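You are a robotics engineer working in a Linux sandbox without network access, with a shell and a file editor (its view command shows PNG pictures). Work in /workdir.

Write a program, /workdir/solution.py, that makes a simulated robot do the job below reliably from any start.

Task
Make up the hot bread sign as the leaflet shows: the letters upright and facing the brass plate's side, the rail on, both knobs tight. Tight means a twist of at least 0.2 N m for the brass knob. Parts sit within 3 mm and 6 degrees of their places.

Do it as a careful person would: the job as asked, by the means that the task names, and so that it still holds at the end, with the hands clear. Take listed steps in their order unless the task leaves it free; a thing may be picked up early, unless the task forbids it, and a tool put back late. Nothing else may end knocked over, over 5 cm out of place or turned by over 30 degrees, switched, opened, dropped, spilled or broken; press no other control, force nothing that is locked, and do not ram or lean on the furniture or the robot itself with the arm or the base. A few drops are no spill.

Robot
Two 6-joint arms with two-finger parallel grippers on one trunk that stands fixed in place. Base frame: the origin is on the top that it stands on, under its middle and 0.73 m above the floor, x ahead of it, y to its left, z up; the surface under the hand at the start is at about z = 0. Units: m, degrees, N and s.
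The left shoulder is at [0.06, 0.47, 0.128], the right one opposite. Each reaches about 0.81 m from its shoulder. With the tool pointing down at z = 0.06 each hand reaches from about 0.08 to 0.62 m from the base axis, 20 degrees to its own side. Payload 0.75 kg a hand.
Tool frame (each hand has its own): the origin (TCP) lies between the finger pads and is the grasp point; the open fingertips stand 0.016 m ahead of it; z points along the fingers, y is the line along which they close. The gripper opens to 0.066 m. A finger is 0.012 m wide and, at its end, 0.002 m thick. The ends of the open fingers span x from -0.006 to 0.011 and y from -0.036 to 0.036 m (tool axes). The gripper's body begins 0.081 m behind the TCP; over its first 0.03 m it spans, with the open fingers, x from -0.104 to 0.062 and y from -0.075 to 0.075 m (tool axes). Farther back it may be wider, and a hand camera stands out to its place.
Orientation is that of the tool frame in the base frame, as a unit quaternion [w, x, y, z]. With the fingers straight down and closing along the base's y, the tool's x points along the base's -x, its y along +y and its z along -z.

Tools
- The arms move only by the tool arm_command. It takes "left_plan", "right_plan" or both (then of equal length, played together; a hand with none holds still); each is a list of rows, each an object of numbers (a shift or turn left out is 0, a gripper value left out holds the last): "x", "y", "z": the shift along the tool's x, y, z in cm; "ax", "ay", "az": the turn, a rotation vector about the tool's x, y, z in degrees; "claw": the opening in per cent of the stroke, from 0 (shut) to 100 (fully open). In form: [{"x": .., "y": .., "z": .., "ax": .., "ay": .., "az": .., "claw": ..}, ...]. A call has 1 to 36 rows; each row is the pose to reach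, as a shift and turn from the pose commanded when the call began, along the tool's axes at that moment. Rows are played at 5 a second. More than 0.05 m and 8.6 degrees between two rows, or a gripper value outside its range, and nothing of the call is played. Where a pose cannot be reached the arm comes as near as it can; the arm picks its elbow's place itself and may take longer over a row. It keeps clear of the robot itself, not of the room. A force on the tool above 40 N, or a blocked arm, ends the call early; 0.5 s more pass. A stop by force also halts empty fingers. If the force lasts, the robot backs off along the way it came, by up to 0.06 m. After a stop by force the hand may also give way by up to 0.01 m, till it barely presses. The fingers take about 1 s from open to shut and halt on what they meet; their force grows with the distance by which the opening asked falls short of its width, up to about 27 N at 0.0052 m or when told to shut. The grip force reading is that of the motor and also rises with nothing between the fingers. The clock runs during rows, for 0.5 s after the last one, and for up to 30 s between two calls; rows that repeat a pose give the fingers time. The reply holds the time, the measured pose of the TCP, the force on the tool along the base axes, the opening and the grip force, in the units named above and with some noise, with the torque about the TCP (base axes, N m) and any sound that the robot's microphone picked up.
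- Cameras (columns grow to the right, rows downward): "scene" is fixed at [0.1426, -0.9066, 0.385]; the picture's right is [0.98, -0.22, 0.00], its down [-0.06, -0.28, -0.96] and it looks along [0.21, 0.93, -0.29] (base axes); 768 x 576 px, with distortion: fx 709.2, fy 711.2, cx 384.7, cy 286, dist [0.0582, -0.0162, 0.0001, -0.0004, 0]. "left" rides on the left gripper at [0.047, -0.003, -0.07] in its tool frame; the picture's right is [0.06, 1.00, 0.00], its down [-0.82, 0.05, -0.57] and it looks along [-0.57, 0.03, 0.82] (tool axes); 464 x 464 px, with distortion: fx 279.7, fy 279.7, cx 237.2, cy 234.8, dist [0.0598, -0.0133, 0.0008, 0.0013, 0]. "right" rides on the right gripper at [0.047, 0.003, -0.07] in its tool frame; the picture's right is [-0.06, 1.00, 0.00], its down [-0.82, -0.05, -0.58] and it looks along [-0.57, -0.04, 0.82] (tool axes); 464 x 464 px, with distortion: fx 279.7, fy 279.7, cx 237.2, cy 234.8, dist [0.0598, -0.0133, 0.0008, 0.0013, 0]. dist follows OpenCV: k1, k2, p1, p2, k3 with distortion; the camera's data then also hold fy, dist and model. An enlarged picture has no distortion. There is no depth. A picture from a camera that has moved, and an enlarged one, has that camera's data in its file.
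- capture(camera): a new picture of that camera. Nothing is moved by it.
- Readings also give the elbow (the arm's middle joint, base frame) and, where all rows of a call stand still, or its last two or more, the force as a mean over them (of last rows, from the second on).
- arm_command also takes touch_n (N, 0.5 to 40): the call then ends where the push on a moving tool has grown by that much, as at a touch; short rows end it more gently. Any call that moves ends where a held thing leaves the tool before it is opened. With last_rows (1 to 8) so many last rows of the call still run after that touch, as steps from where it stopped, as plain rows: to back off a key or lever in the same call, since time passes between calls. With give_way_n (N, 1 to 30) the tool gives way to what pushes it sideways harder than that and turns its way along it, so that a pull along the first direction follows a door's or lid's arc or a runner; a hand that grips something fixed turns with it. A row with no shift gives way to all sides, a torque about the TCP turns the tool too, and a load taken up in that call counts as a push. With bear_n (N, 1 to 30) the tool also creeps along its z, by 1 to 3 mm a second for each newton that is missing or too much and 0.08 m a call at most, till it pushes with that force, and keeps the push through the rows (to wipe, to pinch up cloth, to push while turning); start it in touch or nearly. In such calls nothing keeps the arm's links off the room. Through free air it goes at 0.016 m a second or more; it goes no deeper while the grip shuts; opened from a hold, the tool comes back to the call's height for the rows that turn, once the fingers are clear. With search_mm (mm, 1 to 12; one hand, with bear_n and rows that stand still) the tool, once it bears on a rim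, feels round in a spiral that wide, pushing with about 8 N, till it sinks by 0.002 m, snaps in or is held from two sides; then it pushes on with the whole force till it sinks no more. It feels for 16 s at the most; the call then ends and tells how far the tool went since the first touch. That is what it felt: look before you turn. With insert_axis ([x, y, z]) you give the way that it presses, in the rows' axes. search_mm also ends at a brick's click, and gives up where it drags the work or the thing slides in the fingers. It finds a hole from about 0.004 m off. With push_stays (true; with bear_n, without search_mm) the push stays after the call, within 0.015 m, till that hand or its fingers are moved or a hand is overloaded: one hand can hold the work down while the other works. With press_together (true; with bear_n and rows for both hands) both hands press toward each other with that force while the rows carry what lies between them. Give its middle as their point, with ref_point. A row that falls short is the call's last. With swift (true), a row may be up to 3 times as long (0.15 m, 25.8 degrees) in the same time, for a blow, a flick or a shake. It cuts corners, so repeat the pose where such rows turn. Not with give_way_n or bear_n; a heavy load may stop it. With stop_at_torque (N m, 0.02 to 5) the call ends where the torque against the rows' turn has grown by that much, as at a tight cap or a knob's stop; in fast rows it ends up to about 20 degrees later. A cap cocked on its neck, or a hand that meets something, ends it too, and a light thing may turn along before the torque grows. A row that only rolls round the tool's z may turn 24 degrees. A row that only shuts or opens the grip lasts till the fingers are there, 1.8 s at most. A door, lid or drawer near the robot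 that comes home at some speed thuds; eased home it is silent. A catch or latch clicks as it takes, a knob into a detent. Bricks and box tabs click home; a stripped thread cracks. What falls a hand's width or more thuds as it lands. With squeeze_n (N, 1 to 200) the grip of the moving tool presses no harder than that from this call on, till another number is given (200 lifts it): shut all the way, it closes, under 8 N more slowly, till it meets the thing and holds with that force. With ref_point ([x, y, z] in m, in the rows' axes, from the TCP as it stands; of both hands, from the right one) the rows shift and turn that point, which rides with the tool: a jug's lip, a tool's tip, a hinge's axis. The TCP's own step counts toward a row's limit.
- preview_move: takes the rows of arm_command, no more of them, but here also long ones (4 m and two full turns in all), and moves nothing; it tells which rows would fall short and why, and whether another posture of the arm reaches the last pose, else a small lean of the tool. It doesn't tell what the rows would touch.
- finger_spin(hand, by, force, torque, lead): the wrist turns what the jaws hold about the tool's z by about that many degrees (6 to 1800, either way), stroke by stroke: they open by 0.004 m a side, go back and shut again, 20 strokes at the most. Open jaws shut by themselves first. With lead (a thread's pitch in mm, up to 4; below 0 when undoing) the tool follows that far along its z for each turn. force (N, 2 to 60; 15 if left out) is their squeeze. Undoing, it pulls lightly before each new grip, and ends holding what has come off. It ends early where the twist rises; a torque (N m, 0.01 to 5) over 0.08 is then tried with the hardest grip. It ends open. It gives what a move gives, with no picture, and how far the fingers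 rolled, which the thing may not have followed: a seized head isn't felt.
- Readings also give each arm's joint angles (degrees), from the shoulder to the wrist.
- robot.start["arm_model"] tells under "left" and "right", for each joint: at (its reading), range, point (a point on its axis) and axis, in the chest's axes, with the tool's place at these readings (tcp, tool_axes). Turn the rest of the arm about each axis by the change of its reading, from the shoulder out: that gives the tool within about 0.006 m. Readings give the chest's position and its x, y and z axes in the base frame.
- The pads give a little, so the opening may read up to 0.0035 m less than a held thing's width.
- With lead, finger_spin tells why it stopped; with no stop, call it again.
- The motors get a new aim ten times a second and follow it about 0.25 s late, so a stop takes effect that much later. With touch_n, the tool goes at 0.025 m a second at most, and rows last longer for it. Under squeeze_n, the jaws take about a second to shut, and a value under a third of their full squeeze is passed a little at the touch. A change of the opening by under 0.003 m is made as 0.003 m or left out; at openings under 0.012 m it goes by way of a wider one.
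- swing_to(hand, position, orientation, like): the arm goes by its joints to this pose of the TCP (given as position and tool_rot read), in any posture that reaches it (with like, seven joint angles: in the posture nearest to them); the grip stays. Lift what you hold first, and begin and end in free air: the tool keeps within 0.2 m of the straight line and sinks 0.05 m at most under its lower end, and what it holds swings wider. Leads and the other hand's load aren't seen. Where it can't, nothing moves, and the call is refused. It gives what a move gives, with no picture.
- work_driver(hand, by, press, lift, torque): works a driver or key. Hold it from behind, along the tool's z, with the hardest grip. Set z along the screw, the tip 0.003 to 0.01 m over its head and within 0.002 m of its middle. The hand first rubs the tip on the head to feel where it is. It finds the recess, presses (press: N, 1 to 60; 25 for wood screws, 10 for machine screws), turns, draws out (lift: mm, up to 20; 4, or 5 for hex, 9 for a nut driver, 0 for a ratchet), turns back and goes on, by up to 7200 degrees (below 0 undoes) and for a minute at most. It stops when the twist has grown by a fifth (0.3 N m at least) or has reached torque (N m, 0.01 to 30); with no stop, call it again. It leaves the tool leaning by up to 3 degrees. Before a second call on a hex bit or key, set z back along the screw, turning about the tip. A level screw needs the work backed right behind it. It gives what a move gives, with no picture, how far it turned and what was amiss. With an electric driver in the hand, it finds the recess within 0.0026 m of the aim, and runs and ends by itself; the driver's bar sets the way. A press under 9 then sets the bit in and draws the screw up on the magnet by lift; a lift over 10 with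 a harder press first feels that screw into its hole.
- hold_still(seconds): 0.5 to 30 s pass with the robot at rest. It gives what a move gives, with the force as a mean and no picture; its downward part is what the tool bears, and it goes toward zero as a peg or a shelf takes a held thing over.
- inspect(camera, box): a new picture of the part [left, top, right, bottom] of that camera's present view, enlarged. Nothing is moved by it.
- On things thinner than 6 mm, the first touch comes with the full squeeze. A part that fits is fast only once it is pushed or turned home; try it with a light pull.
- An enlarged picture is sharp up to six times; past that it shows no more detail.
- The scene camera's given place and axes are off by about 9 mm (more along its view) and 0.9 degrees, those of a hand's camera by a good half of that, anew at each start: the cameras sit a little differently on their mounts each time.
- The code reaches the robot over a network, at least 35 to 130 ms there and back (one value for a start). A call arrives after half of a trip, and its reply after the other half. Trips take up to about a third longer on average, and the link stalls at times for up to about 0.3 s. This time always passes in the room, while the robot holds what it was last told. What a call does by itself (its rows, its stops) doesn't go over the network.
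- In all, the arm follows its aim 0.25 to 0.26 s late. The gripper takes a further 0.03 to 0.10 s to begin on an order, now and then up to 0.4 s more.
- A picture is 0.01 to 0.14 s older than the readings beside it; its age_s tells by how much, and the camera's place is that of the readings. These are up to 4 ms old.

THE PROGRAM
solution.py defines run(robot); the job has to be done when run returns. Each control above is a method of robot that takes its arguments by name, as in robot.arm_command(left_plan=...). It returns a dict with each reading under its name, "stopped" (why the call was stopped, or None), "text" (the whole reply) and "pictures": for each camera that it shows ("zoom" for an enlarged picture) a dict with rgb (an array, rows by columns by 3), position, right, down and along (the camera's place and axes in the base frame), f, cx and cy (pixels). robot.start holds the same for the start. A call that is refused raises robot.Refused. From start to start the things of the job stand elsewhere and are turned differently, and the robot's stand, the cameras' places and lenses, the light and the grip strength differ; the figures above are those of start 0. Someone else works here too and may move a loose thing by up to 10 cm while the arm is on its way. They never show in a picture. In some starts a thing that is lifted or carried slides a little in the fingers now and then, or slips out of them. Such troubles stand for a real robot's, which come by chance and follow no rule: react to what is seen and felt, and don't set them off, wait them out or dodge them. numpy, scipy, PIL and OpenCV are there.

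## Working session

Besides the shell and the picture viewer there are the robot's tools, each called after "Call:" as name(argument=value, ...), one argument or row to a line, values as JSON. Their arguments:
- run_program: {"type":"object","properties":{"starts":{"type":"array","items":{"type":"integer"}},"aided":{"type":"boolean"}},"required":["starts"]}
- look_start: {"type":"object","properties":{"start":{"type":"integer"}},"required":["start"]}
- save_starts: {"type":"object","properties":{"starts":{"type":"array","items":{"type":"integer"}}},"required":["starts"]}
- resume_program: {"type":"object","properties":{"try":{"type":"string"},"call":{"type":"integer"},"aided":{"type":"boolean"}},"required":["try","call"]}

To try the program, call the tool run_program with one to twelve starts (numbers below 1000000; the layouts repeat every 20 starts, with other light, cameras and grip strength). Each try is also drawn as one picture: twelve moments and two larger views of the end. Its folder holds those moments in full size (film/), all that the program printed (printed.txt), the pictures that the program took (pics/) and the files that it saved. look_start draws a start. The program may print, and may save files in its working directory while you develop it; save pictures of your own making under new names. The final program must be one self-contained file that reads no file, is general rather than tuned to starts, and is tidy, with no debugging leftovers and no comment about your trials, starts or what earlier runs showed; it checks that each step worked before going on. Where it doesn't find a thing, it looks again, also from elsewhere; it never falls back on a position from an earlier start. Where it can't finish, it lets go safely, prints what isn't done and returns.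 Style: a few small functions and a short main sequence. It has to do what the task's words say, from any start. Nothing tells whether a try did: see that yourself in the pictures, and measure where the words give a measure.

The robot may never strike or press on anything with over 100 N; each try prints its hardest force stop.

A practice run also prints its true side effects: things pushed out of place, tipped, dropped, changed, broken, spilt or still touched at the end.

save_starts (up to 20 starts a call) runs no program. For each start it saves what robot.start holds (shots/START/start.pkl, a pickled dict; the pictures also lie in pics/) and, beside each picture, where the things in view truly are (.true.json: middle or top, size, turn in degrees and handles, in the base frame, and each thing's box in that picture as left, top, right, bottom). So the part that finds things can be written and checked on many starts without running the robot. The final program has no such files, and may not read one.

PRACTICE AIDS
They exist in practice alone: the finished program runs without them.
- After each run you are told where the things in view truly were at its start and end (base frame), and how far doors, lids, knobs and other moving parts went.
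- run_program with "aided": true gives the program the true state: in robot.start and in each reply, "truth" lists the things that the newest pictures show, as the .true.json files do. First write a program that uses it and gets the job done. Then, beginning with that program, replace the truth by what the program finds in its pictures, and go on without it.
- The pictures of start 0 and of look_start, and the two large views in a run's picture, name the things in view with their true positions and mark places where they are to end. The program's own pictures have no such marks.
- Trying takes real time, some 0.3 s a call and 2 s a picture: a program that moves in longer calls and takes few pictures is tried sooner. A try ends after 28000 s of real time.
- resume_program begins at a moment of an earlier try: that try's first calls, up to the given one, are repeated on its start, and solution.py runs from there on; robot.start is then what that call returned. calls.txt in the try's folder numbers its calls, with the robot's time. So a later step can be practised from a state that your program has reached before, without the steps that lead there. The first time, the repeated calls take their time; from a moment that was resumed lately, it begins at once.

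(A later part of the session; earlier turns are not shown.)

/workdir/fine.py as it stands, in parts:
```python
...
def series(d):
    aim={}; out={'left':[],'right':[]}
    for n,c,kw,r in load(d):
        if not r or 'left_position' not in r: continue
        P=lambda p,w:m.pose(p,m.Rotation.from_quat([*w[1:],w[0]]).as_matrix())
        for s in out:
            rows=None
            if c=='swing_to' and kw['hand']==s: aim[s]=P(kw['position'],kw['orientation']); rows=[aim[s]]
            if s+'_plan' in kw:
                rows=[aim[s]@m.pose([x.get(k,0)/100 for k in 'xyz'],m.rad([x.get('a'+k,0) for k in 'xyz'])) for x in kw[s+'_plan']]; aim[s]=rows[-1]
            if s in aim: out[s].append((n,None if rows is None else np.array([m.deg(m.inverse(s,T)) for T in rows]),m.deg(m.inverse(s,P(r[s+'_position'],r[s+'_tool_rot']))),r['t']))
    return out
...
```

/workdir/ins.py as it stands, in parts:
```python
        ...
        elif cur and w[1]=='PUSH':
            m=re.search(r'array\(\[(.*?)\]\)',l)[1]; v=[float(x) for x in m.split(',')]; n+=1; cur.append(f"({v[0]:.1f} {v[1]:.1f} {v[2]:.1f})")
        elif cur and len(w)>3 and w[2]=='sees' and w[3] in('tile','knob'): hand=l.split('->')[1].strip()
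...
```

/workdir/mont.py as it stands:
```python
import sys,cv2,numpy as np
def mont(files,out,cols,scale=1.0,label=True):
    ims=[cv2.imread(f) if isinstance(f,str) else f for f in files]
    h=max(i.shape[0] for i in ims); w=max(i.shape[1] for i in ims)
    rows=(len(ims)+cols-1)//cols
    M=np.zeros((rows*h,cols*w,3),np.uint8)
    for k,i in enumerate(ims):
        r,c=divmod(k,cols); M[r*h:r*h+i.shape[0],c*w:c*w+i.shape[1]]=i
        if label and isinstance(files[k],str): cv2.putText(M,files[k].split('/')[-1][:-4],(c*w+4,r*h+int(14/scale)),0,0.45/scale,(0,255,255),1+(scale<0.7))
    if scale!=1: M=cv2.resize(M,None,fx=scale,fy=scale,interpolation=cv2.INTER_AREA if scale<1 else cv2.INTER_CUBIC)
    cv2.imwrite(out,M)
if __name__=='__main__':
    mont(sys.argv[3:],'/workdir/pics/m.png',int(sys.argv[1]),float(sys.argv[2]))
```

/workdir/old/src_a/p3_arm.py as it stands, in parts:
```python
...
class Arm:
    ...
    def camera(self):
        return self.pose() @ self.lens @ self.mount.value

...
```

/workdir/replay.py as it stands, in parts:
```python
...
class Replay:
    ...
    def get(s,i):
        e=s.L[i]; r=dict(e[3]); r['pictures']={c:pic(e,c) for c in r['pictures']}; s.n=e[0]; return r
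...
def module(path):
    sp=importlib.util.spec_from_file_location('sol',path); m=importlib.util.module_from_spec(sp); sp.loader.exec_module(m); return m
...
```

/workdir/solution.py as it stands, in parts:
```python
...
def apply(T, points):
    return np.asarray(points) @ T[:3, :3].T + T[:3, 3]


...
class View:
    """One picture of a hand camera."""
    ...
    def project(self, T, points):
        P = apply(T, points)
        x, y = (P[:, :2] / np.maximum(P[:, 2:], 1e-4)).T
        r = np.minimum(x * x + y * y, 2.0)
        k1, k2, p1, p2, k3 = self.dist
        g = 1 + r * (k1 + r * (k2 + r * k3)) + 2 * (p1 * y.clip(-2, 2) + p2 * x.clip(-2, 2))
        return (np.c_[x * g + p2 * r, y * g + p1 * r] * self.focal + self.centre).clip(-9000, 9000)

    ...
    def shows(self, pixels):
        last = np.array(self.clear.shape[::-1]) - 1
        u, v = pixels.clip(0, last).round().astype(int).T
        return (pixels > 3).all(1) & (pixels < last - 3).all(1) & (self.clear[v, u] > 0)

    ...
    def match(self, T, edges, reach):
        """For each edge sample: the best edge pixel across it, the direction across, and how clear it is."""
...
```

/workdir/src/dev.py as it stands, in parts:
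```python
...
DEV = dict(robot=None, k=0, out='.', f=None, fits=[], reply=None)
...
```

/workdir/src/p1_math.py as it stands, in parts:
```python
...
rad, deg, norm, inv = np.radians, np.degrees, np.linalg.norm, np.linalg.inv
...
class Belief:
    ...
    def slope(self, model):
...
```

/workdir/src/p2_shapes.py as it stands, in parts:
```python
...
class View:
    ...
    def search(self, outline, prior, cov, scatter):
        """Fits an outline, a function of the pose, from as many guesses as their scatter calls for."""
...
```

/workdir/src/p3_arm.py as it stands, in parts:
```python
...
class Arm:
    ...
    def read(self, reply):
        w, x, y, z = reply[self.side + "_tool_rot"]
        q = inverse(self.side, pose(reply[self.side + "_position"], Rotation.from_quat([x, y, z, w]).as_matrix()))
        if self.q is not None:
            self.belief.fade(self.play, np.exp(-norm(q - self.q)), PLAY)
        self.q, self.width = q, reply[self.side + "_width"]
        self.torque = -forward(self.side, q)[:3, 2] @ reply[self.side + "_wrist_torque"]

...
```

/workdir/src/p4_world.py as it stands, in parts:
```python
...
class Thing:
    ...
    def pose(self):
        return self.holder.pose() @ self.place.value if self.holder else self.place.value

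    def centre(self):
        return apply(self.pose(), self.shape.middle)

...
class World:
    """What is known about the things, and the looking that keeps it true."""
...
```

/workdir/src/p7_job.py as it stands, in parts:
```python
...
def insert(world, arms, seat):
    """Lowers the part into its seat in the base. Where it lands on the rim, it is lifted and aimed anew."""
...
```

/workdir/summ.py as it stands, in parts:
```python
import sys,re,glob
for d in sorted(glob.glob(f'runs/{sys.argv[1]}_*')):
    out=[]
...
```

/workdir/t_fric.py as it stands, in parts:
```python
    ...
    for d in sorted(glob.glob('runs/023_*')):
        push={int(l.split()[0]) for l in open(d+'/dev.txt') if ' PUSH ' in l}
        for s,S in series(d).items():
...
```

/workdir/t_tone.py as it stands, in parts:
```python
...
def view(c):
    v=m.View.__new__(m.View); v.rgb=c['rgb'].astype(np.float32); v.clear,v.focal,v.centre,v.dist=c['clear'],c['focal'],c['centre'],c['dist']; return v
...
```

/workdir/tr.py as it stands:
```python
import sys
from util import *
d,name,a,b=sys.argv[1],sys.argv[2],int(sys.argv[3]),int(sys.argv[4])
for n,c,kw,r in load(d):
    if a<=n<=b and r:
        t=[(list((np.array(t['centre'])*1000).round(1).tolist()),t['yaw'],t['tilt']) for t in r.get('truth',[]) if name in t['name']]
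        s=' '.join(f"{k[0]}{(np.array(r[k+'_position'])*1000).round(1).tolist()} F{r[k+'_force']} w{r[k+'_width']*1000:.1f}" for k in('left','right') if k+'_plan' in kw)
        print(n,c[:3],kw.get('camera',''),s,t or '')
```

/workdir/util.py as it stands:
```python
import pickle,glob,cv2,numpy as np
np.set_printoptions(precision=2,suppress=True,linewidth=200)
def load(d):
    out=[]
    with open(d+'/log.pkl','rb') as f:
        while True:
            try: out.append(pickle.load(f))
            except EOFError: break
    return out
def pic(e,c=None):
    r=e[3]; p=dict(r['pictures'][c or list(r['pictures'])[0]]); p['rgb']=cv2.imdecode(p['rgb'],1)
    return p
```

```bash
cd /workdir && export OMP_NUM_THREADS=1 OPENBLAS_NUM_THREADS=1; python tr.py runs/023_start115 knob 672 699 | cut -c1-220; python tr.py runs/023_start115 knob 743 776 | cut -c1-220; d=runs/023_start115; python mont.py 3 0.55 $d/f689.jpg $d/f697.jpg $d/f727.jpg $d/f764.jpg $d/f769.jpg $d/f775.jpg
```

```text
672 arm  r[239.3, -192.4, 117.1] F[5.2, 7.9, -3.4] w24.3 [([547.0, 297.0, 13.0], -4.0, 0), ([241.0, -193.0, 112.0], 10.0, 0)]
673 arm  r[240.1, -190.1, 113.0] F[1.6, 3.4, 15.2] w24.4 [([547.0, 297.0, 13.0], -4.0, 0), ([243.0, -190.0, 109.0], 10.0, 8)]
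674 arm  r[240.4, -189.8, 122.0] F[1.2, 0.6, -10.4] w24.3 [([547.0, 297.0, 13.0], -4.0, 0), ([243.0, -189.0, 118.0], 9.0, 10)]
675 arm  r[239.9, -192.2, 122.1] F[9.9, 13.1, -1.8] w24.3 [([547.0, 297.0, 13.0], -4.0, 0), ([242.0, -192.0, 118.0], 9.0, 10)]
676 cap right  [([547.0, 297.0, 13.0], -4.0, 0), ([242.0, -192.0, 118.0], 9.0, 10)]
677 arm  r[239.6, -192.9, 116.5] F[0.3, 2.0, 6.8] w24.3 [([547.0, 297.0, 13.0], -4.0, 0), ([242.0, -192.0, 113.0], 10.0, 10)]
678 arm  r[239.6, -192.5, 111.7] F[-1.1, -0.4, 14.5] w24.4 [([547.0, 297.0, 13.0], -4.0, 0), ([242.0, -192.0, 108.0], 9.0, 13)]
679 arm  r[240.3, -191.1, 121.3] F[0.2, 0.5, -10.5] w24.3 [([547.0, 297.0, 13.0], -4.0, 0), ([243.0, -191.0, 117.0], 9.0, 14)]
680 arm  r[240.1, -191.5, 121.3] F[5.4, 7.0, 1.6] w24.3 [([547.0, 297.0, 13.0], -4.0, 0), ([242.0, -191.0, 117.0], 9.0, 14)]
681 cap right  [([547.0, 297.0, 13.0], -4.0, 0), ([242.0, -191.0, 117.0], 9.0, 14)]
682 arm  r[239.1, -192.6, 116.2] F[1.9, 1.5, 7.2] w24.3 [([547.0, 297.0, 13.0], -4.0, 0), ([242.0, -192.0, 112.0], 10.0, 14)]
683 arm  r[240.1, -191.8, 117.0] F[-7.2, -9.8, -5.2] w24.3 [([547.0, 297.0, 13.0], -4.0, 0), ([243.0, -191.0, 113.0], 9.0, 14)]
684 arm  r[239.7, -192.6, 116.4] F[7.4, 11.7, 1.8] w24.3 [([547.0, 297.0, 13.0], -4.0, 0), ([242.0, -192.0, 112.0], 9.0, 14)]
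685 arm  r[239.9, -191.6, 111.3] F[2.2, 2.5, 13.7] w24.4 [([547.0, 297.0, 13.0], -4.0, 0), ([242.0, -190.0, 107.0], 9.0, 18)]
686 arm  r[240.1, -191.5, 121.2] F[0.4, 1.2, -10.9] w24.3 [([547.0, 297.0, 13.0], -4.0, 0), ([242.0, -190.0, 118.0], 9.0, 20)]
687 arm  r[239.7, -193.2, 122.2] F[9.1, 14.3, -0.5] w24.3 [([547.0, 297.0, 13.0], -4.0, 0), ([242.0, -192.0, 118.0], 9.0, 19)]
688 arm  r[239.3, -193.8, 120.3] F[1.0, 0.2, 4.2] w24.3 [([547.0, 297.0, 13.0], -4.0, 0), ([242.0, -193.0, 116.0], 9.0, 19)]
689 cap right  [([547.0, 297.0, 13.0], -4.0, 0), ([242.0, -193.0, 116.0], 9.0, 20)]
690 arm  r[239.6, -193.7, 114.9] F[-0.7, -1.0, 4.3] w24.3 [([547.0, 297.0, 13.0], -4.0, 0), ([242.0, -192.0, 111.0], 9.0, 20)]
691 arm  r[239.9, -193.4, 115.9] F[0.5, 1.0, -10.6] w24.3 [([547.0, 297.0, 13.0], -4.0, 0), ([242.0, -192.0, 112.0], 9.0, 20)]
692 arm  r[239.5, -193.5, 117.2] F[10.6, 13.5, -1.3] w24.3 [([547.0, 297.0, 13.0], -4.0, 0), ([242.0, -192.0, 113.0], 9.0, 20)]
693 arm  r[239.6, -193.6, 109.2] F[1.0, 1.9, 9.7] w24.3 [([547.0, 297.0, 13.0], -4.0, 0), ([242.0, -192.0, 105.0], 9.0, 20)]
694 arm  r[239.8, -193.5, 109.0] F[4.6, 6.8, 17.9] w24.3 [([547.0, 297.0, 13.0], -4.0, 0), ([242.0, -192.0, 105.0], 9.0, 20)]
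695 arm  r[239.1, -194.0, 107.6] F[-3.2, -3.3, -4.1] w38.3 [([547.0, 297.0, 13.0], -4.0, 0), ([140.0, -161.0, 21.0], -92.0, 62)]
696 arm  r[239.1, -194.0, 147.8] F[-0.6, 1.4, -9.3] w38.3 [([547.0, 297.0, 13.0], -4.0, 0), ([147.0, -85.0, 13.0], 41.0, 90)]
697 cap right  [([547.0, 297.0, 13.0], -4.0, 0), ([148.0, -84.0, 13.0], 41.0, 90)]
698 arm  l[253.1, 479.0, 300.7] F[-3.0, -2.6, -6.6] w65.5 [([547.0, 297.0, 13.0], -4.0, 0), ([161.0, -73.0, 13.0], 41.0, 90)]
699 arm  r[239.1, -194.3, 148.6] F[-4.2, -3.7, -5.2] w48.3 [([547.0, 297.0, 13.0], -4.0, 0), ([161.0, -73.0, 13.0], 41.0, 90)]
743 cap right  [([547.0, 297.0, 13.0], -4.0, 0), ([161.0, -73.0, 13.0], 41.0, 90)]
744 arm  r[160.9, -77.1, 20.8] F[0.9, 2.5, 6.5] w38.0 [([547.0, 297.0, 13.0], -4.0, 0), ([161.0, -73.0, 13.0], 41.0, 90)]
745 arm  r[161.9, -77.1, 20.2] F[-4.6, -15.7, -0.1] w38.0 [([547.0, 297.0, 13.0], -4.0, 0), ([161.0, -73.0, 13.0], 41.0, 90)]
746 arm  r[161.8, -76.9, 20.6] F[-0.2, -2.9, -0.2] w26.7 [([547.0, 297.0, 13.0], -4.0, 0), ([161.0, -72.0, 13.0], 41.0, 90)]
747 arm  r[161.9, -76.4, 45.6] F[-0.1, -0.5, -11.2] w26.7 [([547.0, 297.0, 13.0], -4.0, 0), ([161.0, -71.0, 38.0], 41.0, 90)]
748 arm  r[162.2, -75.9, 79.2] F[0.7, 0.5, -10.7] w26.7 [([547.0, 297.0, 13.0], -4.0, 0), ([162.0, -70.0, 72.0], 41.0, 90)]
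749 cap right  [([547.0, 297.0, 13.0], -4.0, 0), ([162.0, -70.0, 72.0], 41.0, 90)]
750 arm  r[161.7, -77.1, 196.7] F[0.1, 1.4, -9.8] w26.7 [([547.0, 297.0, 13.0], -4.0, 0), ([162.0, -71.0, 189.0], 41.0, 90)]
751 arm  r[241.7, -193.7, 195.4] F[8.6, 14.4, 4.4] w26.7 [([547.0, 297.0, 13.0], -4.0, 0), ([244.0, -193.0, 190.0], 156.0, 91)]
752 arm  r[240.1, -194.1, 138.1] F[1.1, 0.1, 6.9] w26.7 [([547.0, 297.0, 13.0], -4.0, 0), ([243.0, -193.0, 132.0], 157.0, 92)]
753 cap right  [([547.0, 297.0, 13.0], -4.0, 0), ([243.0, -193.0, 132.0], 157.0, 92)]
754 cap right  [([547.0, 297.0, 13.0], -4.0, 0), ([243.0, -193.0, 132.0], 157.0, 92)]
755 arm  r[240.1, -190.9, 118.2] F[2.2, 1.6, 7.3] w26.7 [([547.0, 297.0, 13.0], -4.0, 0), ([242.0, -190.0, 113.0], 158.0, 93)]
756 cap right  [([547.0, 297.0, 13.0], -4.0, 0), ([242.0, -190.0, 113.0], 158.0, 93)]
757 arm  r[239.8, -191.7, 114.8] F[-3.7, -7.1, 1.6] w26.7 [([547.0, 297.0, 13.0], -4.0, 0), ([242.0, -191.0, 109.0], 159.0, 93)]
758 arm  r[240.0, -191.9, 114.9] F[-7.8, -6.9, 0.0] w26.7 [([547.0, 297.0, 13.0], -4.0, 0), ([243.0, -191.0, 109.0], 160.0, 94)]
759 arm  r[240.4, -192.1, 115.4] F[9.2, 13.9, 0.7] w26.7 [([547.0, 297.0, 13.0], -4.0, 0), ([243.0, -191.0, 110.0], 160.0, 93)]
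760 arm  r[240.9, -190.8, 109.6] F[1.9, 1.3, 11.3] w22.0 [([547.0, 297.0, 13.0], -4.0, 0), ([243.0, -190.0, 109.0], -175.0, 96)]
761 arm  r[241.3, -190.6, 119.5] F[0.8, -0.5, -11.5] w22.0 [([547.0, 297.0, 13.0], -4.0, 0), ([243.0, -190.0, 119.0], -175.0, 96)]
762 arm  r[240.3, -190.8, 120.6] F[7.3, 12.9, -0.8] w22.0 [([547.0, 297.0, 13.0], -4.0, 0), ([243.0, -190.0, 120.0], -176.0, 96)]
763 arm  r[240.2, -191.9, 118.7] F[-0.3, 2.2, 5.9] w22.0 [([547.0, 297.0, 13.0], -4.0, 0), ([243.0, -191.0, 118.0], -175.0, 96)]
764 cap right  [([547.0, 297.0, 13.0], -4.0, 0), ([242.0, -191.0, 118.0], -175.0, 96)]
765 arm  r[239.9, -191.3, 109.8] F[2.3, 2.5, 10.7] w22.0 [([547.0, 297.0, 13.0], -4.0, 0), ([242.0, -190.0, 109.0], -176.0, 96)]
766 arm  r[241.1, -188.7, 104.9] F[0.9, 4.4, 12.4] w21.7 [([547.0, 297.0, 13.0], -4.0, 0), ([244.0, -187.0, 107.0], -160.0, 113)]
767 arm  r[240.9, -188.7, 112.5] F[1.1, -0.7, -10.6] w21.6 [([547.0, 297.0, 13.0], -4.0, 0), ([243.0, -187.0, 115.0], -159.0, 114)]
768 arm  r[240.0, -189.7, 112.6] F[-7.6, -11.6, -4.1] w21.6 [([547.0, 297.0, 13.0], -4.0, 0), ([243.0, -188.0, 115.0], -159.0, 114)]
769 cap right  [([547.0, 297.0, 13.0], -4.0, 0), ([243.0, -188.0, 115.0], -159.0, 114)]
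770 arm  r[239.8, -190.0, 108.9] F[1.0, 1.3, 6.8] w21.6 [([547.0, 297.0, 13.0], -4.0, 0), ([242.0, -188.0, 111.0], -159.0, 114)]
771 arm  r[240.4, -188.9, 103.8] F[3.3, 3.9, 10.6] w21.6 [([547.0, 297.0, 13.0], -4.0, 0), ([243.0, -186.0, 107.0], -157.0, 118)]
772 arm  r[240.4, -188.9, 103.4] F[0.5, 2.3, 9.1] w21.5 [([547.0, 297.0, 13.0], -4.0, 0), ([243.0, -186.0, 107.0], -156.0, 119)]
773 arm  r[240.1, -189.0, 102.5] F[1.1, 2.9, -1.0] w38.5 [([547.0, 297.0, 13.0], -4.0, 0), ([246.0, -176.0, 99.0], -124.0, 173)]
774 arm  r[238.0, -186.2, 141.5] F[-0.4, 0.2, -10.4] w38.5 [([547.0, 297.0, 13.0], -4.0, 0), ([246.0, -176.0, 99.0], -124.0, 173)]
775 cap right  [([547.0, 297.0, 13.0], -4.0, 0), ([246.0, -176.0, 99.0], -124.0, 173)]
776 arm  l[251.9, 479.5, 299.5] F[-1.5, -1.4, -4.7] w65.5 [([547.0, 297.0, 13.0], -4.0, 0), ([246.0, -176.0, 99.0], -124.0, 173)]
```

View /workdir/pics/m.png

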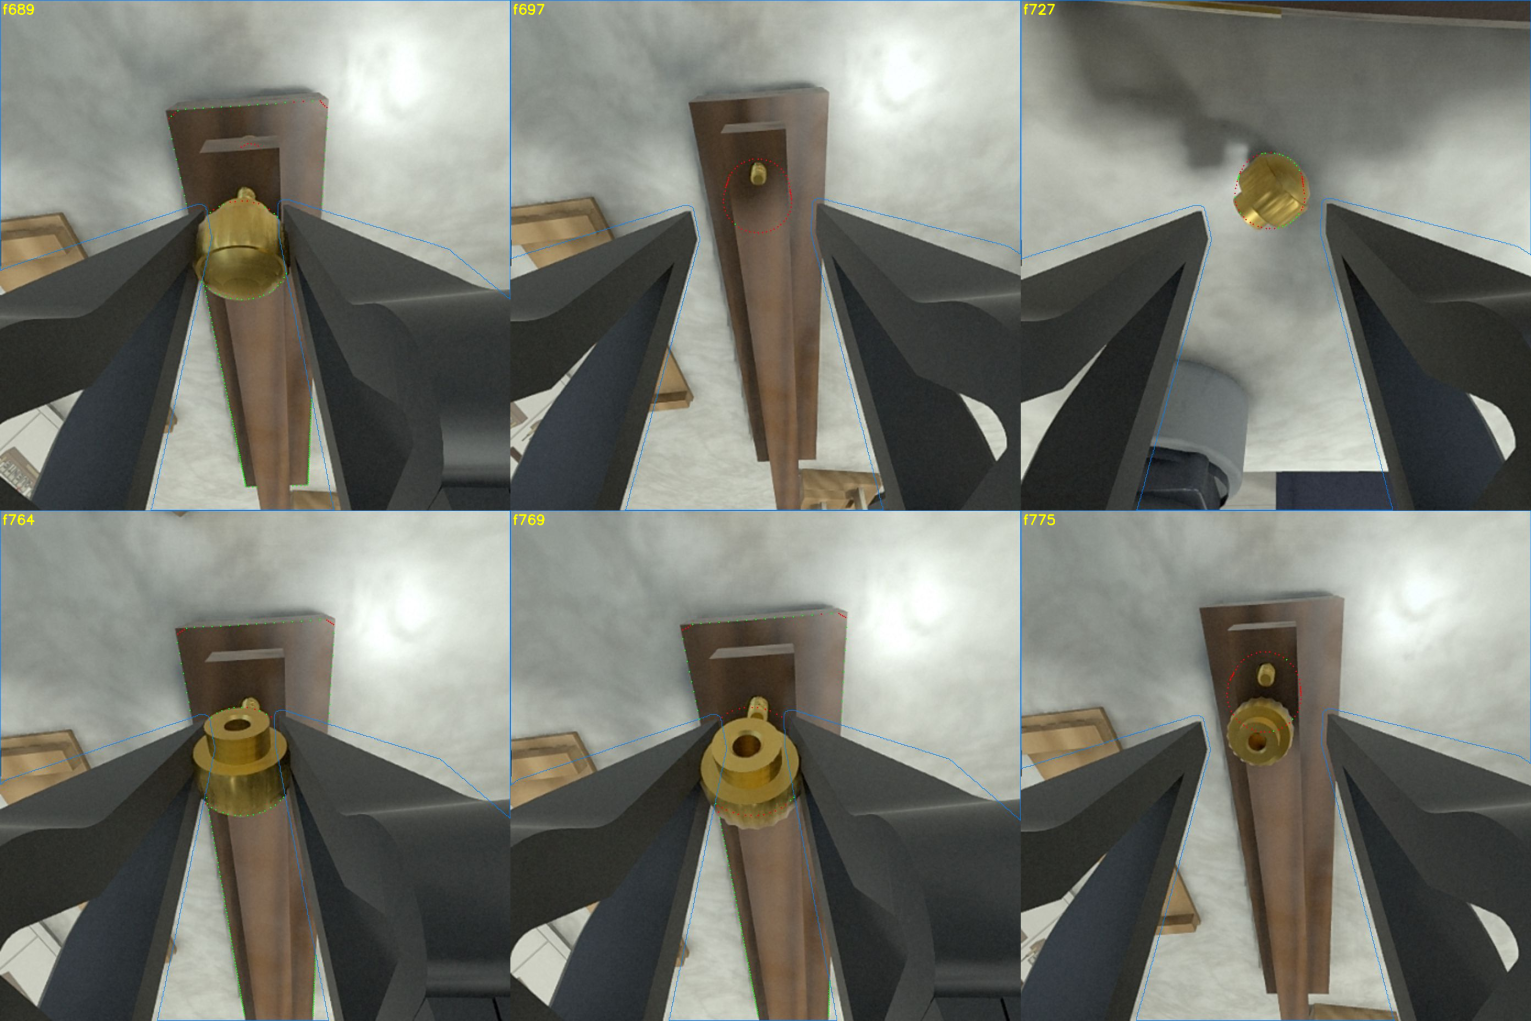

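```bash
cd /workdir && export OMP_NUM_THREADS=1 OPENBLAS_NUM_THREADS=1; cat util.py crop.py replay.py; cat > ktilt.py <<'E'
import sys,re
from util import *
for d in sorted(glob.glob(f'runs/{sys.argv[1]}_*')):
    L=open(d+'/dev.txt').read().split('\n'); on=False; ns=[]
    for l in L:
        w=l.split()
        if len(w)<3: continue
        if w[1]=='ROUTE': on=w[2]=='knob' and 'stops 0' in l; side='left' if "{'left" in l else 'right'
        if on and w[1]=='ROUTE': ns.append((int(w[0]),None,None))
        if on and w[1]=='PUSH': ns.append((int(w[0]),side,[round(float(x),1) for x in re.search(r'array\(\[(.*?)\]',l)[1].split(',')]))
    if not ns: continue
    R={n:r for n,c,kw,r in load(d) if r}; out=[]
    for n,side,miss in ns:
        if not side: out.append('|'); continue
        def tl(n):
            r=R[n]; p=np.array(r[side+'_position']); t=[t for t in r.get('truth',[]) if 'knob' in t['name'] and np.linalg.norm(np.array(t['centre'])-p)<.04]
            return t[0]['tilt'] if t else None
        out.append(f"{tl(n-1)}>{tl(n)}{miss}".replace(' ',''))
    print(d[-3:],*out[:14])
E
python ktilt.py 023; python ktilt.py 021
```

```text
import pickle,glob,cv2,numpy as np
np.set_printoptions(precision=2,suppress=True,linewidth=200)
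def load(d):
    out=[]
    with open(d+'/log.pkl','rb') as f:
        while True:
            try: out.append(pickle.load(f))
            except EOFError: break
    return out
def pic(e,c=None):
    r=e[3]; p=dict(r['pictures'][c or list(r['pictures'])[0]]); p['rgb']=cv2.imdecode(p['rgb'],1)
    return p
import sys,cv2,numpy as np
from mont import mont
# crop.py dir size name:cx,cy (in 0..1)
d=sys.argv[1]; h=int(sys.argv[2]); ims=[]
for a in sys.argv[3:]:
    n,c=a.split(':'); im=cv2.imread(f'{d}/f{int(n):03d}.jpg'); x,y=[int(np.clip(float(v)*928,h,928-h)) for v in c.split(',')]
    i=cv2.resize(im[y-h:y+h,x-h:x+h],(480,480),interpolation=cv2.INTER_CUBIC); cv2.putText(i,n,(4,16),0,.6,(0,255,255),1); ims.append(i)
mont(ims,'pics/m.png',3)
import sys,os,shutil,importlib.util
from util import *
class Done(BaseException): pass
class Replay:
    replay=True
    class Refused(Exception): pass
    def __init__(s,d,last=10**9):
        s.L=[e for e in load(d) if e[3]]; s.i=0; s.n=0; s.start=s.get(0); s.last=last
    def get(s,i):
        e=s.L[i]; r=dict(e[3]); r['pictures']={c:pic(e,c) for c in r['pictures']}; s.n=e[0]; return r
    def note(s,*a,**k): pass
    def __getattr__(s,name):
        def call(**kw):
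            if s.i+1>=len(s.L) or s.n>=s.last: raise Done
            if name in('capture','inspect'):
                s.i+=1
                while s.L[s.i][1]!=name:
                    s.i+=1
                    if s.i>=len(s.L): raise Done
                if s.L[s.i][2]['camera']!=kw['camera']: print('diverged at',s.n); raise Done
            elif s.L[s.i+1][1]==name: s.i+=1
            else: return s.get(max(i for i in range(s.i+1) if 'left_width' in s.L[i][3]))
            return s.get(s.i)
        return call
def module(path):
    sp=importlib.util.spec_from_file_location('sol',path); m=importlib.util.module_from_spec(sp); sp.loader.exec_module(m); return m
def go(m,d,last=10**9,out='/tmp/rp'):
    shutil.rmtree(out,ignore_errors=True); os.makedirs(out); m.DEV.update(out=out,f=None,k=0)
    try: m.run(Replay(d,last))
    except Done: pass
if __name__=='__main__':
    go(module('/workdir/solution.py'),sys.argv[1],int(sys.argv[2]) if len(sys.argv)>2 else 10**9)
110 | 0>0[0.2,0.7,-0.5] 0>0[0.3,0.7,1.6] | 0>0[0.0,-0.1,-0.6] 0>0[0.0,-0.1,1.4]
113 | 0>0[0.5,0.3,-0.5] 0>0[0.4,0.1,0.9] | 0>0[0.1,0.1,-0.1] 0>0[0.1,-0.0,1.8]
115 | | 0>8[2.6,0.8,3.1] 10>13[0.4,0.1,2.2] 14>18[0.6,-0.1,2.1] 20>20[0.3,-0.0,0.3] 20>20[0.6,-0.1,2.1] | | 93>96[0.6,-0.8,2.0] 96>113[1.9,-2.3,3.1] 114>118[1.2,-1.2,2.0] 118>119[1.2,-1.2,3.6]
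119 | 0>0[0.1,0.6,2.1] 4>0[0.2,0.9,-1.0] 0>0[0.2,0.9,1.0] | 0>0[-0.2,0.2,0.0] 0>0[-0.1,0.1,1.9]
121 | 1>0[-0.8,0.5,-0.9] 0>0[-0.7,0.5,1.0] | 4>0[-0.4,-0.7,0.8] 0>0[0.1,-0.4,2.2]
123 | 1>4[-0.7,0.2,3.1] 7>0[-1.5,0.5,-0.7] 0>0[-1.6,0.3,1.3] | | 90>85[-1.6,-0.6,1.8] 85>86[-1.4,-0.8,3.5] | 90>80[0.9,-1.0,2.1] 79>79[0.9,-0.7,2.1] 79>80[0.7,-1.3,2.4] 79>80[0.0,-0.3,2.2] 79>80[0.7,0.2,3.8]
124 | 1>0[0.3,-0.3,-0.0] 0>0[0.3,-0.6,1.2] | 1>0[0.7,-0.6,-0.2] 0>0[0.7,-0.6,1.7]
125 | 1>0[0.4,0.4,-0.3] 0>0[0.5,0.5,1.6] | 0>0[0.1,-0.4,-0.8] 0>0[0.1,-0.4,1.1]
126 | 0>6[1.5,0.7,3.0] 6>6[-0.1,0.1,2.1] 6>13[0.5,0.3,1.9] 13>17[0.4,0.5,2.8] | 1>8[1.6,0.8,3.1] 8>9[-0.4,0.4,2.7] 8>0[-0.9,0.1,-0.3] 0>0[-0.9,0.1,1.7]
127 | 1>2[0.8,0.2,0.2] 2>0[0.8,0.5,1.0] | 0>0[-0.1,0.1,0.2] 0>0[0.2,0.0,1.5]
114 | 0>0[-0.0,-0.3,-0.0] 0>0[-0.0,-0.3,2.1] | | | | | | | | 151>150[1.4,-0.9,3.6] 149>150[0.5,-0.8,2.7] 150>149[1.1,-0.5,2.4]
115 |
116 | 0>0[1.1,0.2,-0.5] 0>0[1.0,0.3,1.6] | | | 1>0[-0.1,-0.5,-0.3] 0>0[-0.2,-0.6,1.7] |
117 | 0>0[0.0,0.2,-0.4] 0>0[0.3,-0.0,1.9] | | 1>0[-0.7,-0.3,-0.6] 0>0[-0.7,-0.4,1.3] |
118 | | 0>1[-0.5,0.7,0.2] 1>0[-0.7,0.6,1.2] | | 1>0[0.1,-0.1,0.0] 0>0[0.2,-0.2,2.0] |
119 | 1>0[0.0,0.6,-0.6] 0>0[-0.0,0.5,1.4] | | | | | | 1>9[-1.2,0.7,1.6] 9>0[-0.7,0.2,1.3] | | |
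120 | 1>0[0.6,0.5,-0.3] 0>0[0.6,0.4,1.7] | | 1>0[0.1,1.1,-0.8] 0>0[0.1,1.1,1.1] |
127 | 1>0[0.0,0.6,-1.1] 0>0[0.2,0.5,0.7] | |
```

```bash
cd /workdir && export OMP_NUM_THREADS=1 OPENBLAS_NUM_THREADS=1; cat > /tmp/twk.py <<'E'
_s2 = World.sees
def sees2(self, view, thing):
    if isinstance(thing, Knob):
        model = lambda: inv(view.camera()) @ thing.pose()
        J = self.belief.slope(model); T = model(); cov = J @ self.belief.cov @ J.T + 1e-12*np.eye(6)
        kind='H' if isinstance(thing.holder, Arm) else 'S' if thing.holder else 'T'
        R=DEV['robot']; tr=[t for e in R.L if e[0]==view.n for t in e[3].get('truth',[]) if 'knob' in t['name']]
        tr=min(tr,key=lambda t:norm(t['centre']-thing.centre())) if tr else None
        c=dict(n=view.n, d=DEV['out'][-3:], kind=kind, T=T, cov=cov, rgb=view.rgb.astype(np.uint8), clear=view.clear, focal=view.focal, centre=view.centre, dist=view.dist, truth=tr, pose=thing.pose(), cam=view.camera())
        r=_s2(self, view, thing); c['T1']=model(); c['ok']=r
        pickle.dump(c, open(f"/tmp/kcases/{DEV['out'][-3:]}_{view.n}_{kind}.pkl", 'wb')); return r
    return _s2(self, view, thing)
World.sees = sees2
E
mkdir -p /tmp/kcases; time python events.py 'runs/023_start*' "$(cat /tmp/twk.py)" 2>&1 | tail -40; ls /tmp/kcases | wc -l
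```

```text
Still running in the background as job /tmp/bash_jobs.1000/4b48a871499a (pid 7914).
```

```bash
cd /workdir && export OMP_NUM_THREADS=1 OPENBLAS_NUM_THREADS=1; cat /tmp/bash_jobs.1000/4b48a871499a/stdout; cat > t_knob.py <<'E'
from replay import *
from mont import mont
m=module('solution.py')
C=[pickle.load(open(f,'rb')) for f in sorted(glob.glob('/tmp/kcases/*.pkl'))]
def view(c):
    v=m.View.__new__(m.View); v.rgb=c['rgb'].astype(np.float32); v.clear,v.focal,v.centre,v.dist=c['clear'],c['focal'],c['centre'],c['dist']; return v
def crop(c,T=None,E=None,S=240):
    v=view(c); P=m.apply(c['T'],(0,0,.013)); h=.021*280/P[2]; u=v.project(c['T'],[(0,0,.013)])[0]; k=S/2/h
    im=cv2.warpAffine((255*(c['rgb'][...,::-1]/255)**.7).astype(np.uint8),np.array([[k,0,S/2-k*u[0]],[0,k,S/2-k*u[1]]]),(S,S),flags=cv2.INTER_CUBIC)
    if E is not None:
        px=v.project(T,E[:,:3]); ok=v.shows(px); hh,n,w=v.match(T,E[ok],2); g=(w>.3)&(m.norm(hh-px[ok],axis=1)<1.2)
        for p,gg in zip((px[ok]-u)*k+S/2,g): cv2.circle(im,tuple(p.round().astype(int).tolist()),1,(0,255,0) if gg else (0,0,255),-1)
    cv2.putText(im,f"{c['d']}:{c['n']}{c['kind']} {c['truth']['tilt'] if c['truth'] else ''}",(2,12),0,.45,(0,255,255),1); return im
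if __name__=='__main__':
    seen={}
    for c in C:
        if c['truth'] and c['truth']['tilt']<25: seen.setdefault((c['kind'],c['d']),[]).append(c)
    L=[l[len(l)//2] for k,l in sorted(seen.items()) if k[0]=='H']+[l[-1] for k,l in sorted(seen.items()) if k[0]=='H'][:2]+[l[0] for k,l in sorted(seen.items()) if k[0]=='S'][:6]+[l[0] for k,l in sorted(seen.items()) if k[0]=='T'][:6]
    mont([crop(c) for c in L],'pics/m.png',6)
E
python t_knob.py
```

```text
    result = (True, func(*args, **kwds))
                    ~~~~^^^^^^^^^^^^^^^
    return list(map(*args))
  File "/workdir/events.py", line 71, in job
    def job(a): return play(*a)
                       ~~~~^^^^
  File "/workdir/events.py", line 64, in play
    t=A[e[1][0]].load; m.let_go(w,[A[s] for s in e[1]])
                       ~~~~~~~~^^^^^^^^^^^^^^^^^^^^^^^^
  File "/workdir/solution.py", line 1724, in let_go
    say('let go at', fmt(inv(world.base.pose()) @ arms[0].tip()) if world.base.known() else '', [(arm.width, force(arm)) for arm in arms], DEV.pop('tw', '')); _let_go(world, arms, *a, **k)
                                                                                                                                                               ~~~~~~~^^^^^^^^^^^^^^^^^^^^^^
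  File "/workdir/solution.py", line 1303, in let_go
    world.rig.stay(arms, opening=opening_for(arms[0].load, inv(arms[0].grip.value)))
                                 ~~~~~~~~~~~^^^^^^^^^^^^^^^^^^^^^^^^^^^^^^^^^^^^^^^
  File "/workdir/solution.py", line 920, in opening_for
    return min(span(part, grip) + 0.018, 0.038)
               ~~~~^^^^^^^^^^^^
  File "/workdir/solution.py", line 916, in span
    return round(float(part.shape.size[np.abs(grip[:3, 1]).argmax()]), 3)
                       ^^^^^^^^^^
AttributeError: 'NoneType' object has no attribute 'shape'
"""

The above exception was the direct cause of the following exception:

Traceback (most recent call last):
  File "/workdir/events.py", line 85, in <module>
    r=evaluate(sorted(sum((glob.glob(g) for g in sys.argv[1].split(',')),[])),sys.argv[2] if len(sys.argv)>2 else None,len(sys.argv)>3); pickle.dump(r,open('/tmp/ev.pkl','wb'))
  File "/workdir/events.py", line 75, in evaluate
    with mp.Pool(2) as p: r=p.map(job,[(d,tweak,draw) for d in dirs],1)
                            ~~~~~^^^^^^^^^^^^^^^^^^^^^^^^^^^^^^^^^^^^^^
AttributeError: 'NoneType' object has no attribute 'shape'
434
```

View /workdir/pics/m.png

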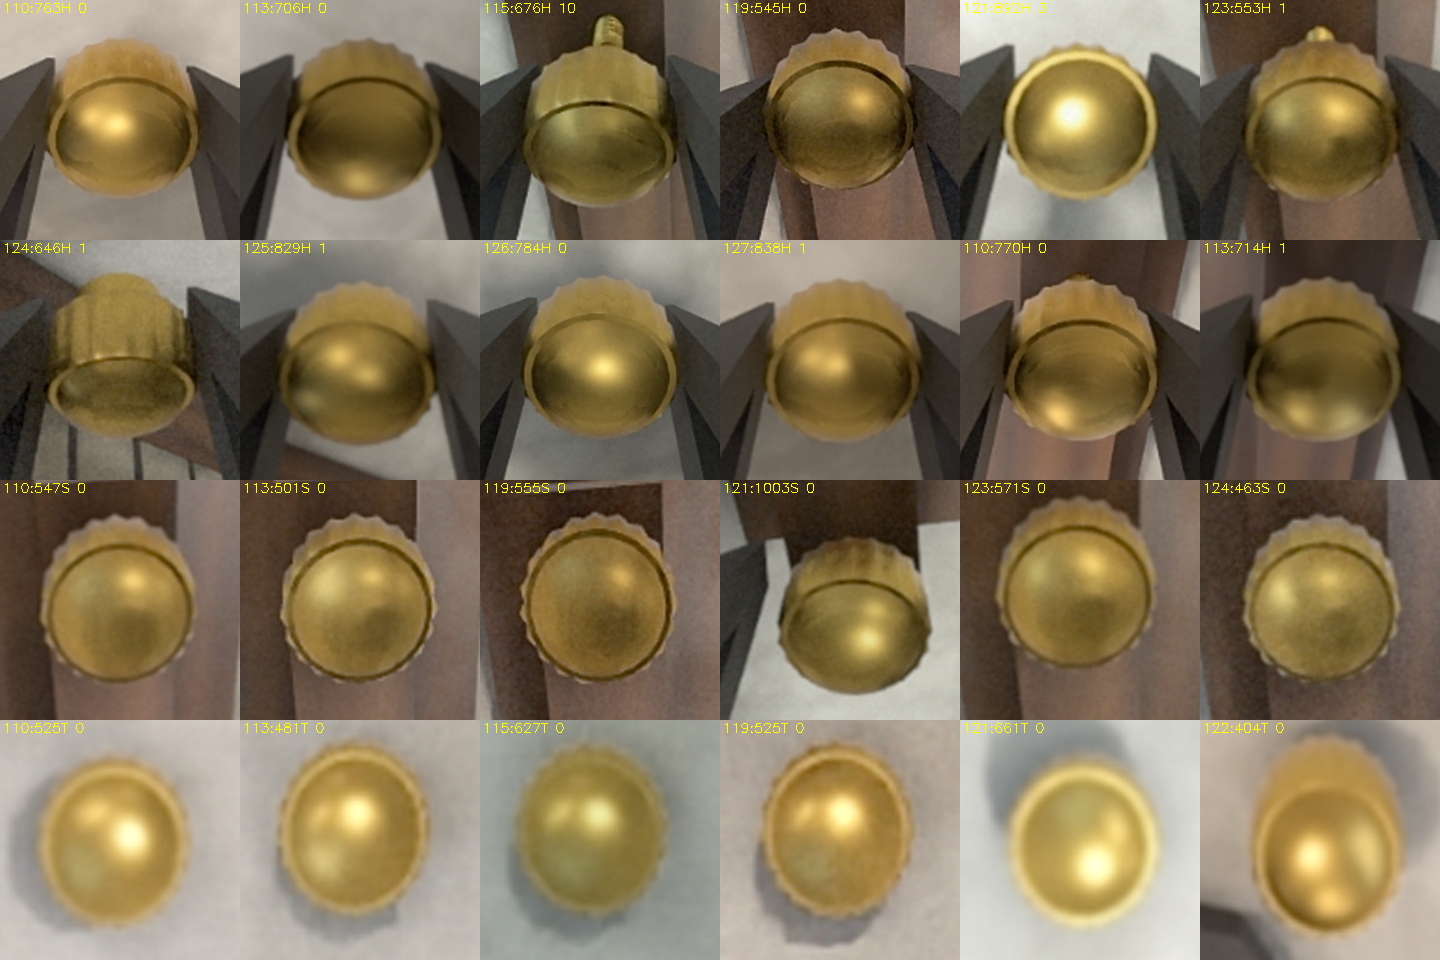

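```bash
cd /workdir && export OMP_NUM_THREADS=1 OPENBLAS_NUM_THREADS=1; cat fine.py; python fine.py runs/023_start115 right 662 696 | cut -c1-230
```

```text
"""commanded and reached joint angles of every arm call (from the rows)"""
from replay import *
m=module('solution.py')
def series(d):
    aim={}; out={'left':[],'right':[]}
    for n,c,kw,r in load(d):
        if not r or 'left_position' not in r: continue
        P=lambda p,w:m.pose(p,m.Rotation.from_quat([*w[1:],w[0]]).as_matrix())
        for s in out:
            rows=None
            if c=='swing_to' and kw['hand']==s: aim[s]=P(kw['position'],kw['orientation']); rows=[aim[s]]
            if s+'_plan' in kw:
                rows=[aim[s]@m.pose([x.get(k,0)/100 for k in 'xyz'],m.rad([x.get('a'+k,0) for k in 'xyz'])) for x in kw[s+'_plan']]; aim[s]=rows[-1]
            if s in aim: out[s].append((n,None if rows is None else np.array([m.deg(m.inverse(s,T)) for T in rows]),m.deg(m.inverse(s,P(r[s+'_position'],r[s+'_tool_rot']))),r['t']))
    return out
if __name__=='__main__':
    S=series(sys.argv[1])[sys.argv[2]]; a=None
    for (n0,_,q0,t0),(n,rows,q,t) in zip(S,S[1:]):
        if int(sys.argv[3])<=n<=int(sys.argv[4]): print(n,len(rows) if rows is not None else 0,'dcmd',(rows[-1]-a)[:5] if rows is not None else '','dq',(q-q0)[:5],'cmd-q',((rows[-1] if rows is not None else a)-q)[:5])
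        if rows is not None: a=rows[-1]
662 5 dcmd [ -0.27  -6.68 -15.36  -0.12  22.13] dq [ -0.03  -6.86 -15.28  -0.24  22.34] cmd-q [-0.23 -1.99 -0.94  0.03  0.4 ]
663 8 dcmd [33.85 -4.27  5.81  0.22 -1.47] dq [33.38 -4.35  4.71  0.28 -0.87] cmd-q [ 0.24 -1.91  0.15 -0.03 -0.21]
664 3 dcmd [  0.09   4.15   8.33  -0.26 -10.59] dq [  0.29   2.12   8.37  -0.33 -10.41] cmd-q [ 0.04  0.12  0.11  0.04 -0.39]
667 3 dcmd [ 0.16  1.5   2.04  0.22 -3.53] dq [ 0.19  1.63  2.06 -0.05 -3.67] cmd-q [ 0.01 -0.01  0.1   0.32 -0.25]
669 1 dcmd [-0.13  0.18  0.54  0.15 -0.82] dq [-0.08  0.18  0.6   0.5  -0.88] cmd-q [-0.04 -0.01  0.04 -0.03 -0.2 ]
670 1 dcmd [ 0.05 -1.19 -0.88 -0.22  0.71] dq [-0.02  0.06 -0.07 -0.19  0.29] cmd-q [ 0.03 -1.26 -0.77 -0.06  0.23]
671 1 dcmd [ 0.01 -0.78  0.42  0.01 -0.67] dq [-0.    0.02 -0.04 -0.    0.02] cmd-q [ 0.04 -2.06 -0.31 -0.04 -0.47]
672 1 dcmd [ 0.   -0.05  0.27  0.   -0.12] dq [-0.    0.03 -0.04 -0.03 -0.1 ] cmd-q [ 0.05 -2.14  0.   -0.02 -0.49]
673 5 dcmd [ 0.01  2.56  1.04  0.03 -1.51] dq [-0.01  0.32  0.47  0.25 -1.43] cmd-q [ 0.06  0.11  0.58 -0.24 -0.57]
674 3 dcmd [-0.09 -2.79 -2.45  0.24  2.51] dq [ 0.   -0.64 -1.09 -0.07  1.61] cmd-q [-0.03 -2.04 -0.79  0.07  0.34]
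675 1 dcmd [ 0.07 -0.12  1.1  -0.3   0.44] dq [-0.05 -0.01 -0.01 -0.23  0.67] cmd-q [ 0.09 -2.15  0.33 -0.    0.11]
677 1 dcmd [-0.34  2.41  0.61  0.25 -1.45] dq [-0.01  0.2   0.91 -0.01 -1.21] cmd-q [-0.24  0.06  0.03  0.25 -0.13]
678 5 dcmd [ 0.02  0.59  0.8   0.09 -1.3 ] dq [-0.11  0.44  0.47  0.29 -0.86] cmd-q [-0.11  0.21  0.35  0.05 -0.58]
679 3 dcmd [ 0.09 -3.   -2.33 -0.04  2.58] dq [-0.01 -0.5  -1.38  0.05  1.74] cmd-q [-0.01 -2.29 -0.6  -0.04  0.27]
680 1 dcmd [ 0.22  1.25  0.78 -0.15  0.15] dq [ 0.17  0.04 -0.06 -0.33  0.2 ] cmd-q [ 0.03 -1.08  0.24  0.14  0.21]
682 1 dcmd [-0.11  1.46  0.47  0.27 -1.04] dq [-0.01  0.31  0.68  0.1  -0.65] cmd-q [-0.06  0.07  0.02  0.3  -0.19]
683 1 dcmd [-0.2  -0.44 -1.05  0.07  0.49] dq [-0.05  0.09 -0.27 -0.03  0.07] cmd-q [-0.21 -0.46 -0.75  0.4   0.23]
684 1 dcmd [ 0.14 -1.21  0.98  0.08 -0.18] dq [-0.17 -0.08  0.23  0.27 -0.08] cmd-q [ 0.1  -1.59 -0.    0.22  0.14]
685 5 dcmd [ 0.1   2.23  0.82 -0.26 -1.71] dq [ 0.12  0.63  0.3  -0.07 -0.79] cmd-q [ 0.08  0.01  0.52  0.03 -0.78]
686 3 dcmd [-0.11 -2.82 -2.45 -0.02  2.81] dq [-0.08 -0.69 -1.2   0.07  1.87] cmd-q [ 0.06 -2.12 -0.73 -0.06  0.16]
687 1 dcmd [-0.3  -0.49  1.47  0.01 -0.68] dq [-0.13 -0.58  0.49  0.04 -0.26] cmd-q [-0.11 -2.02  0.26 -0.09 -0.27]
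688 1 dcmd [ 0.22  2.16  0.11 -0.07  0.11] dq [ 0.03  0.16  0.19 -0.06 -0.1 ] cmd-q [ 0.08 -0.03  0.17 -0.1  -0.06]
690 1 dcmd [ 0.04  0.51  0.23 -0.08 -0.57] dq [-0.01  0.65  0.34 -0.02 -0.64] cmd-q [ 0.13 -0.17  0.06 -0.16  0.  ]
691 1 dcmd [ 0.04 -2.09 -0.97 -0.05  0.47] dq [ 0.05  0.02 -0.23 -0.13  0.24] cmd-q [ 0.12 -2.27 -0.68 -0.09  0.23]
692 1 dcmd [-0.05 -0.1   0.92  0.19 -0.21] dq [ 0.06 -0.22 -0.01 -0.03  0.11] cmd-q [ 0.   -2.15  0.25  0.13 -0.09]
693 6 dcmd [-0.12  2.66  0.95  0.12 -1.58] dq [-0.04  0.66  0.87  0.06 -1.41] cmd-q [-0.08 -0.15  0.33  0.18 -0.26]
694 1 dcmd [ 0.1   0.15  0.23 -0.18 -0.39] dq [-0.   -0.02  0.06 -0.03 -0.15] cmd-q [ 0.02  0.02  0.5   0.02 -0.49]
695 4 dcmd [-0.02 -0.93 -0.95 -0.01  0.5 ] dq [-0.03  0.02  0.27  0.15 -0.2 ] cmd-q [ 0.03 -0.93 -0.72 -0.14  0.21]
696 3 dcmd [-0.35 -3.79 -5.11  0.07  7.68] dq [-0.12 -2.72 -4.96  0.04  7.52] cmd-q [-0.2  -2.   -0.87 -0.11  0.37]
```

```bash
cd /workdir && export OMP_NUM_THREADS=1 OPENBLAS_NUM_THREADS=1; cat > /tmp/n1.py <<'E'
import sys; sys.path.insert(0,'/workdir')
from fine import *
A=[];B=[];Z=[]
for d in sorted(glob.glob('runs/023_*'))[:8]:
    SS=series(d)
    for s,S in SS.items():
        a=None
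        for (n0,_,q0,t0),(n,rows,q,t) in zip(S,S[1:]):
            if rows is not None and a is not None:
                dc=rows[-1]-a
                if np.abs(dc[:5]).max()<1e-4 and dc[5]<-100: A.append((q-q0)[:5])
                elif len(rows)==1 and np.abs(dc[3])<.1: B.append((q-q0)[:5])
            elif rows is None: Z.append((q-q0)[:5])
            if rows is not None: a=rows[-1]
for k,X in(('roll only',A),('small',B),('idle',Z)): X=np.array(X); print(k,len(X),np.percentile(np.abs(X),50,axis=0),np.percentile(np.abs(X),90,axis=0))
E
python /tmp/n1.py; cat src/e15.py | head -50; cat build.sh
```

```text
roll only 70 [0.06 0.03 0.06 0.07 0.09] [0.15 0.09 0.23 0.24 0.28]
small 1460 [0.04 0.04 0.05 0.07 0.1 ] [0.16 0.2  0.42 0.2  0.48]
idle 5238 [0. 0. 0. 0. 0.] [0.01 0.02 0.01 0.   0.01]


def run(robot):
    world = World(robot); rig = world.rig
    survey(world)
    rng = np.random.default_rng(int(abs(robot.start['left_position'][0]) * 1e4 + robot.start['pictures']['left']['rgb'].sum() % 1000))
    def truth(T, letter):
        L = [t for t in DEV['reply']['truth'] if 'tile' in t['name']]
        t = min(L, key=lambda t: norm(t['centre'] - T[:3, 3])); return np.array(t['centre']) * 1000, t['yaw'], t['tilt']
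    for letter, y in zip(rng.permutation(list('UNEPT')), (-100, 0, 100)):
        tile = next(t for t in world.tiles if t.letter == letter)
        side = 'left' if tile.centre()[1] > 0 else 'right'
        T = shift(150, y * 0.6 + 30 * SIDE[side], 0) @ turn(z=180)
        T = shift(110 + (y + 100) * 0.45, 40 * SIDE[side], 0) @ turn(z=180)
        grip = downward(0, 0, 50, 180) @ shift(x=-3)
        arms = take(world, tile, {side: grip}); arm = arms[0]
        carry(rig, arms, shift(z=60) @ T); rig.settle(arms, shift(z=15) @ T, 4); rig.settle(arms, shift(z=4) @ T, 1.5)
        rig.move(arms, shift(z=-1) @ T, 1.5, **GENTLY)
        c0, yaw0, _ = truth(T, letter); T0 = arm.tip(); T0[2, 3] = 0; g0 = arm.grip.value
        world.belief.fix(arm.grip); arm.load = None; world.put(tile, None, T)
        arm.grip = Unknown(np.eye(4)); squeeze = 200
        for k in range(60):
            c, yaw, tilt = truth(T, letter)
            P = pose((c - c0) * MM * (1, 1, 0)) @ T0 @ turn(z=yaw - yaw0)
            rel = (inv(P) @ arm.pose())[:3, 3] * 1000
            w = arm.width
            rig.stay(arms, opening=0.013)
            rig.lift(arms, shift(z=5), 5, **GENTLY)
            c2, _, tilt = truth(T, letter)
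            stuck = c2[2] > 31
            say('TRIAL', letter, squeeze, rel.round(1).tolist(), w, int(stuck), (c2 - c).tolist(), tilt)
            if tilt > 30: break
            if stuck:
                for how in ('down', 'side', 'regrip', 'down', 'side'):
                    if how == 'down': rig.lift(arms, shift(z=-10), 2, **GENTLY)
                    if how == 'side': rig.lift(arms, shift(z=-7), 2, **GENTLY); rig.lift(arms, shift(x=4, z=-3), 2, **GENTLY)
                    if how == 'regrip': rig.lift(arms, shift(z=-5), 2, **GENTLY); rig.stay(arms, opening=0); rig.stay(arms, opening=0.013)
                    rig.lift(arms, shift(z=5), 5, **GENTLY)
                    c2, _, tilt = truth(T, letter); say('FREE', how, c2.tolist(), tilt)
                    if c2[2] < 31: break
                if tilt > 30: break
            P = pose((c2 - c0) * MM * (1, 1, 0)) @ T0 @ turn(z=yaw - yaw0)
            rig.move(arms, P @ shift(rng.uniform(-4, 4), 0, rng.uniform(-4, 6)) @ grip, 4, opening=0.018)
            squeeze = int(rng.choice([200, 200, 10]))
            rig.stay(arms, opening=0, squeeze_n=squeeze)
            if k % 2: rig.lift(arms, shift(z=8), 4, **GENTLY); rig.lift(arms, shift(z=-9), 2, **GENTLY)
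        rig.stay(arms, opening=0.026, squeeze_n=200); rig.back(arms, 50)
#!/bin/bash
# build.sh [experiment]  -> dev solution.py ; build.sh final -> clean
cd /workdir
if [ "$1" = final ]; then cat src/p[0-9]_*.py > solution.py
else cat src/p[0-9]_*.py src/log.py ${1:+src/$1.py} src/dev.py > solution.py; fi
python3 -c "import solution"
```

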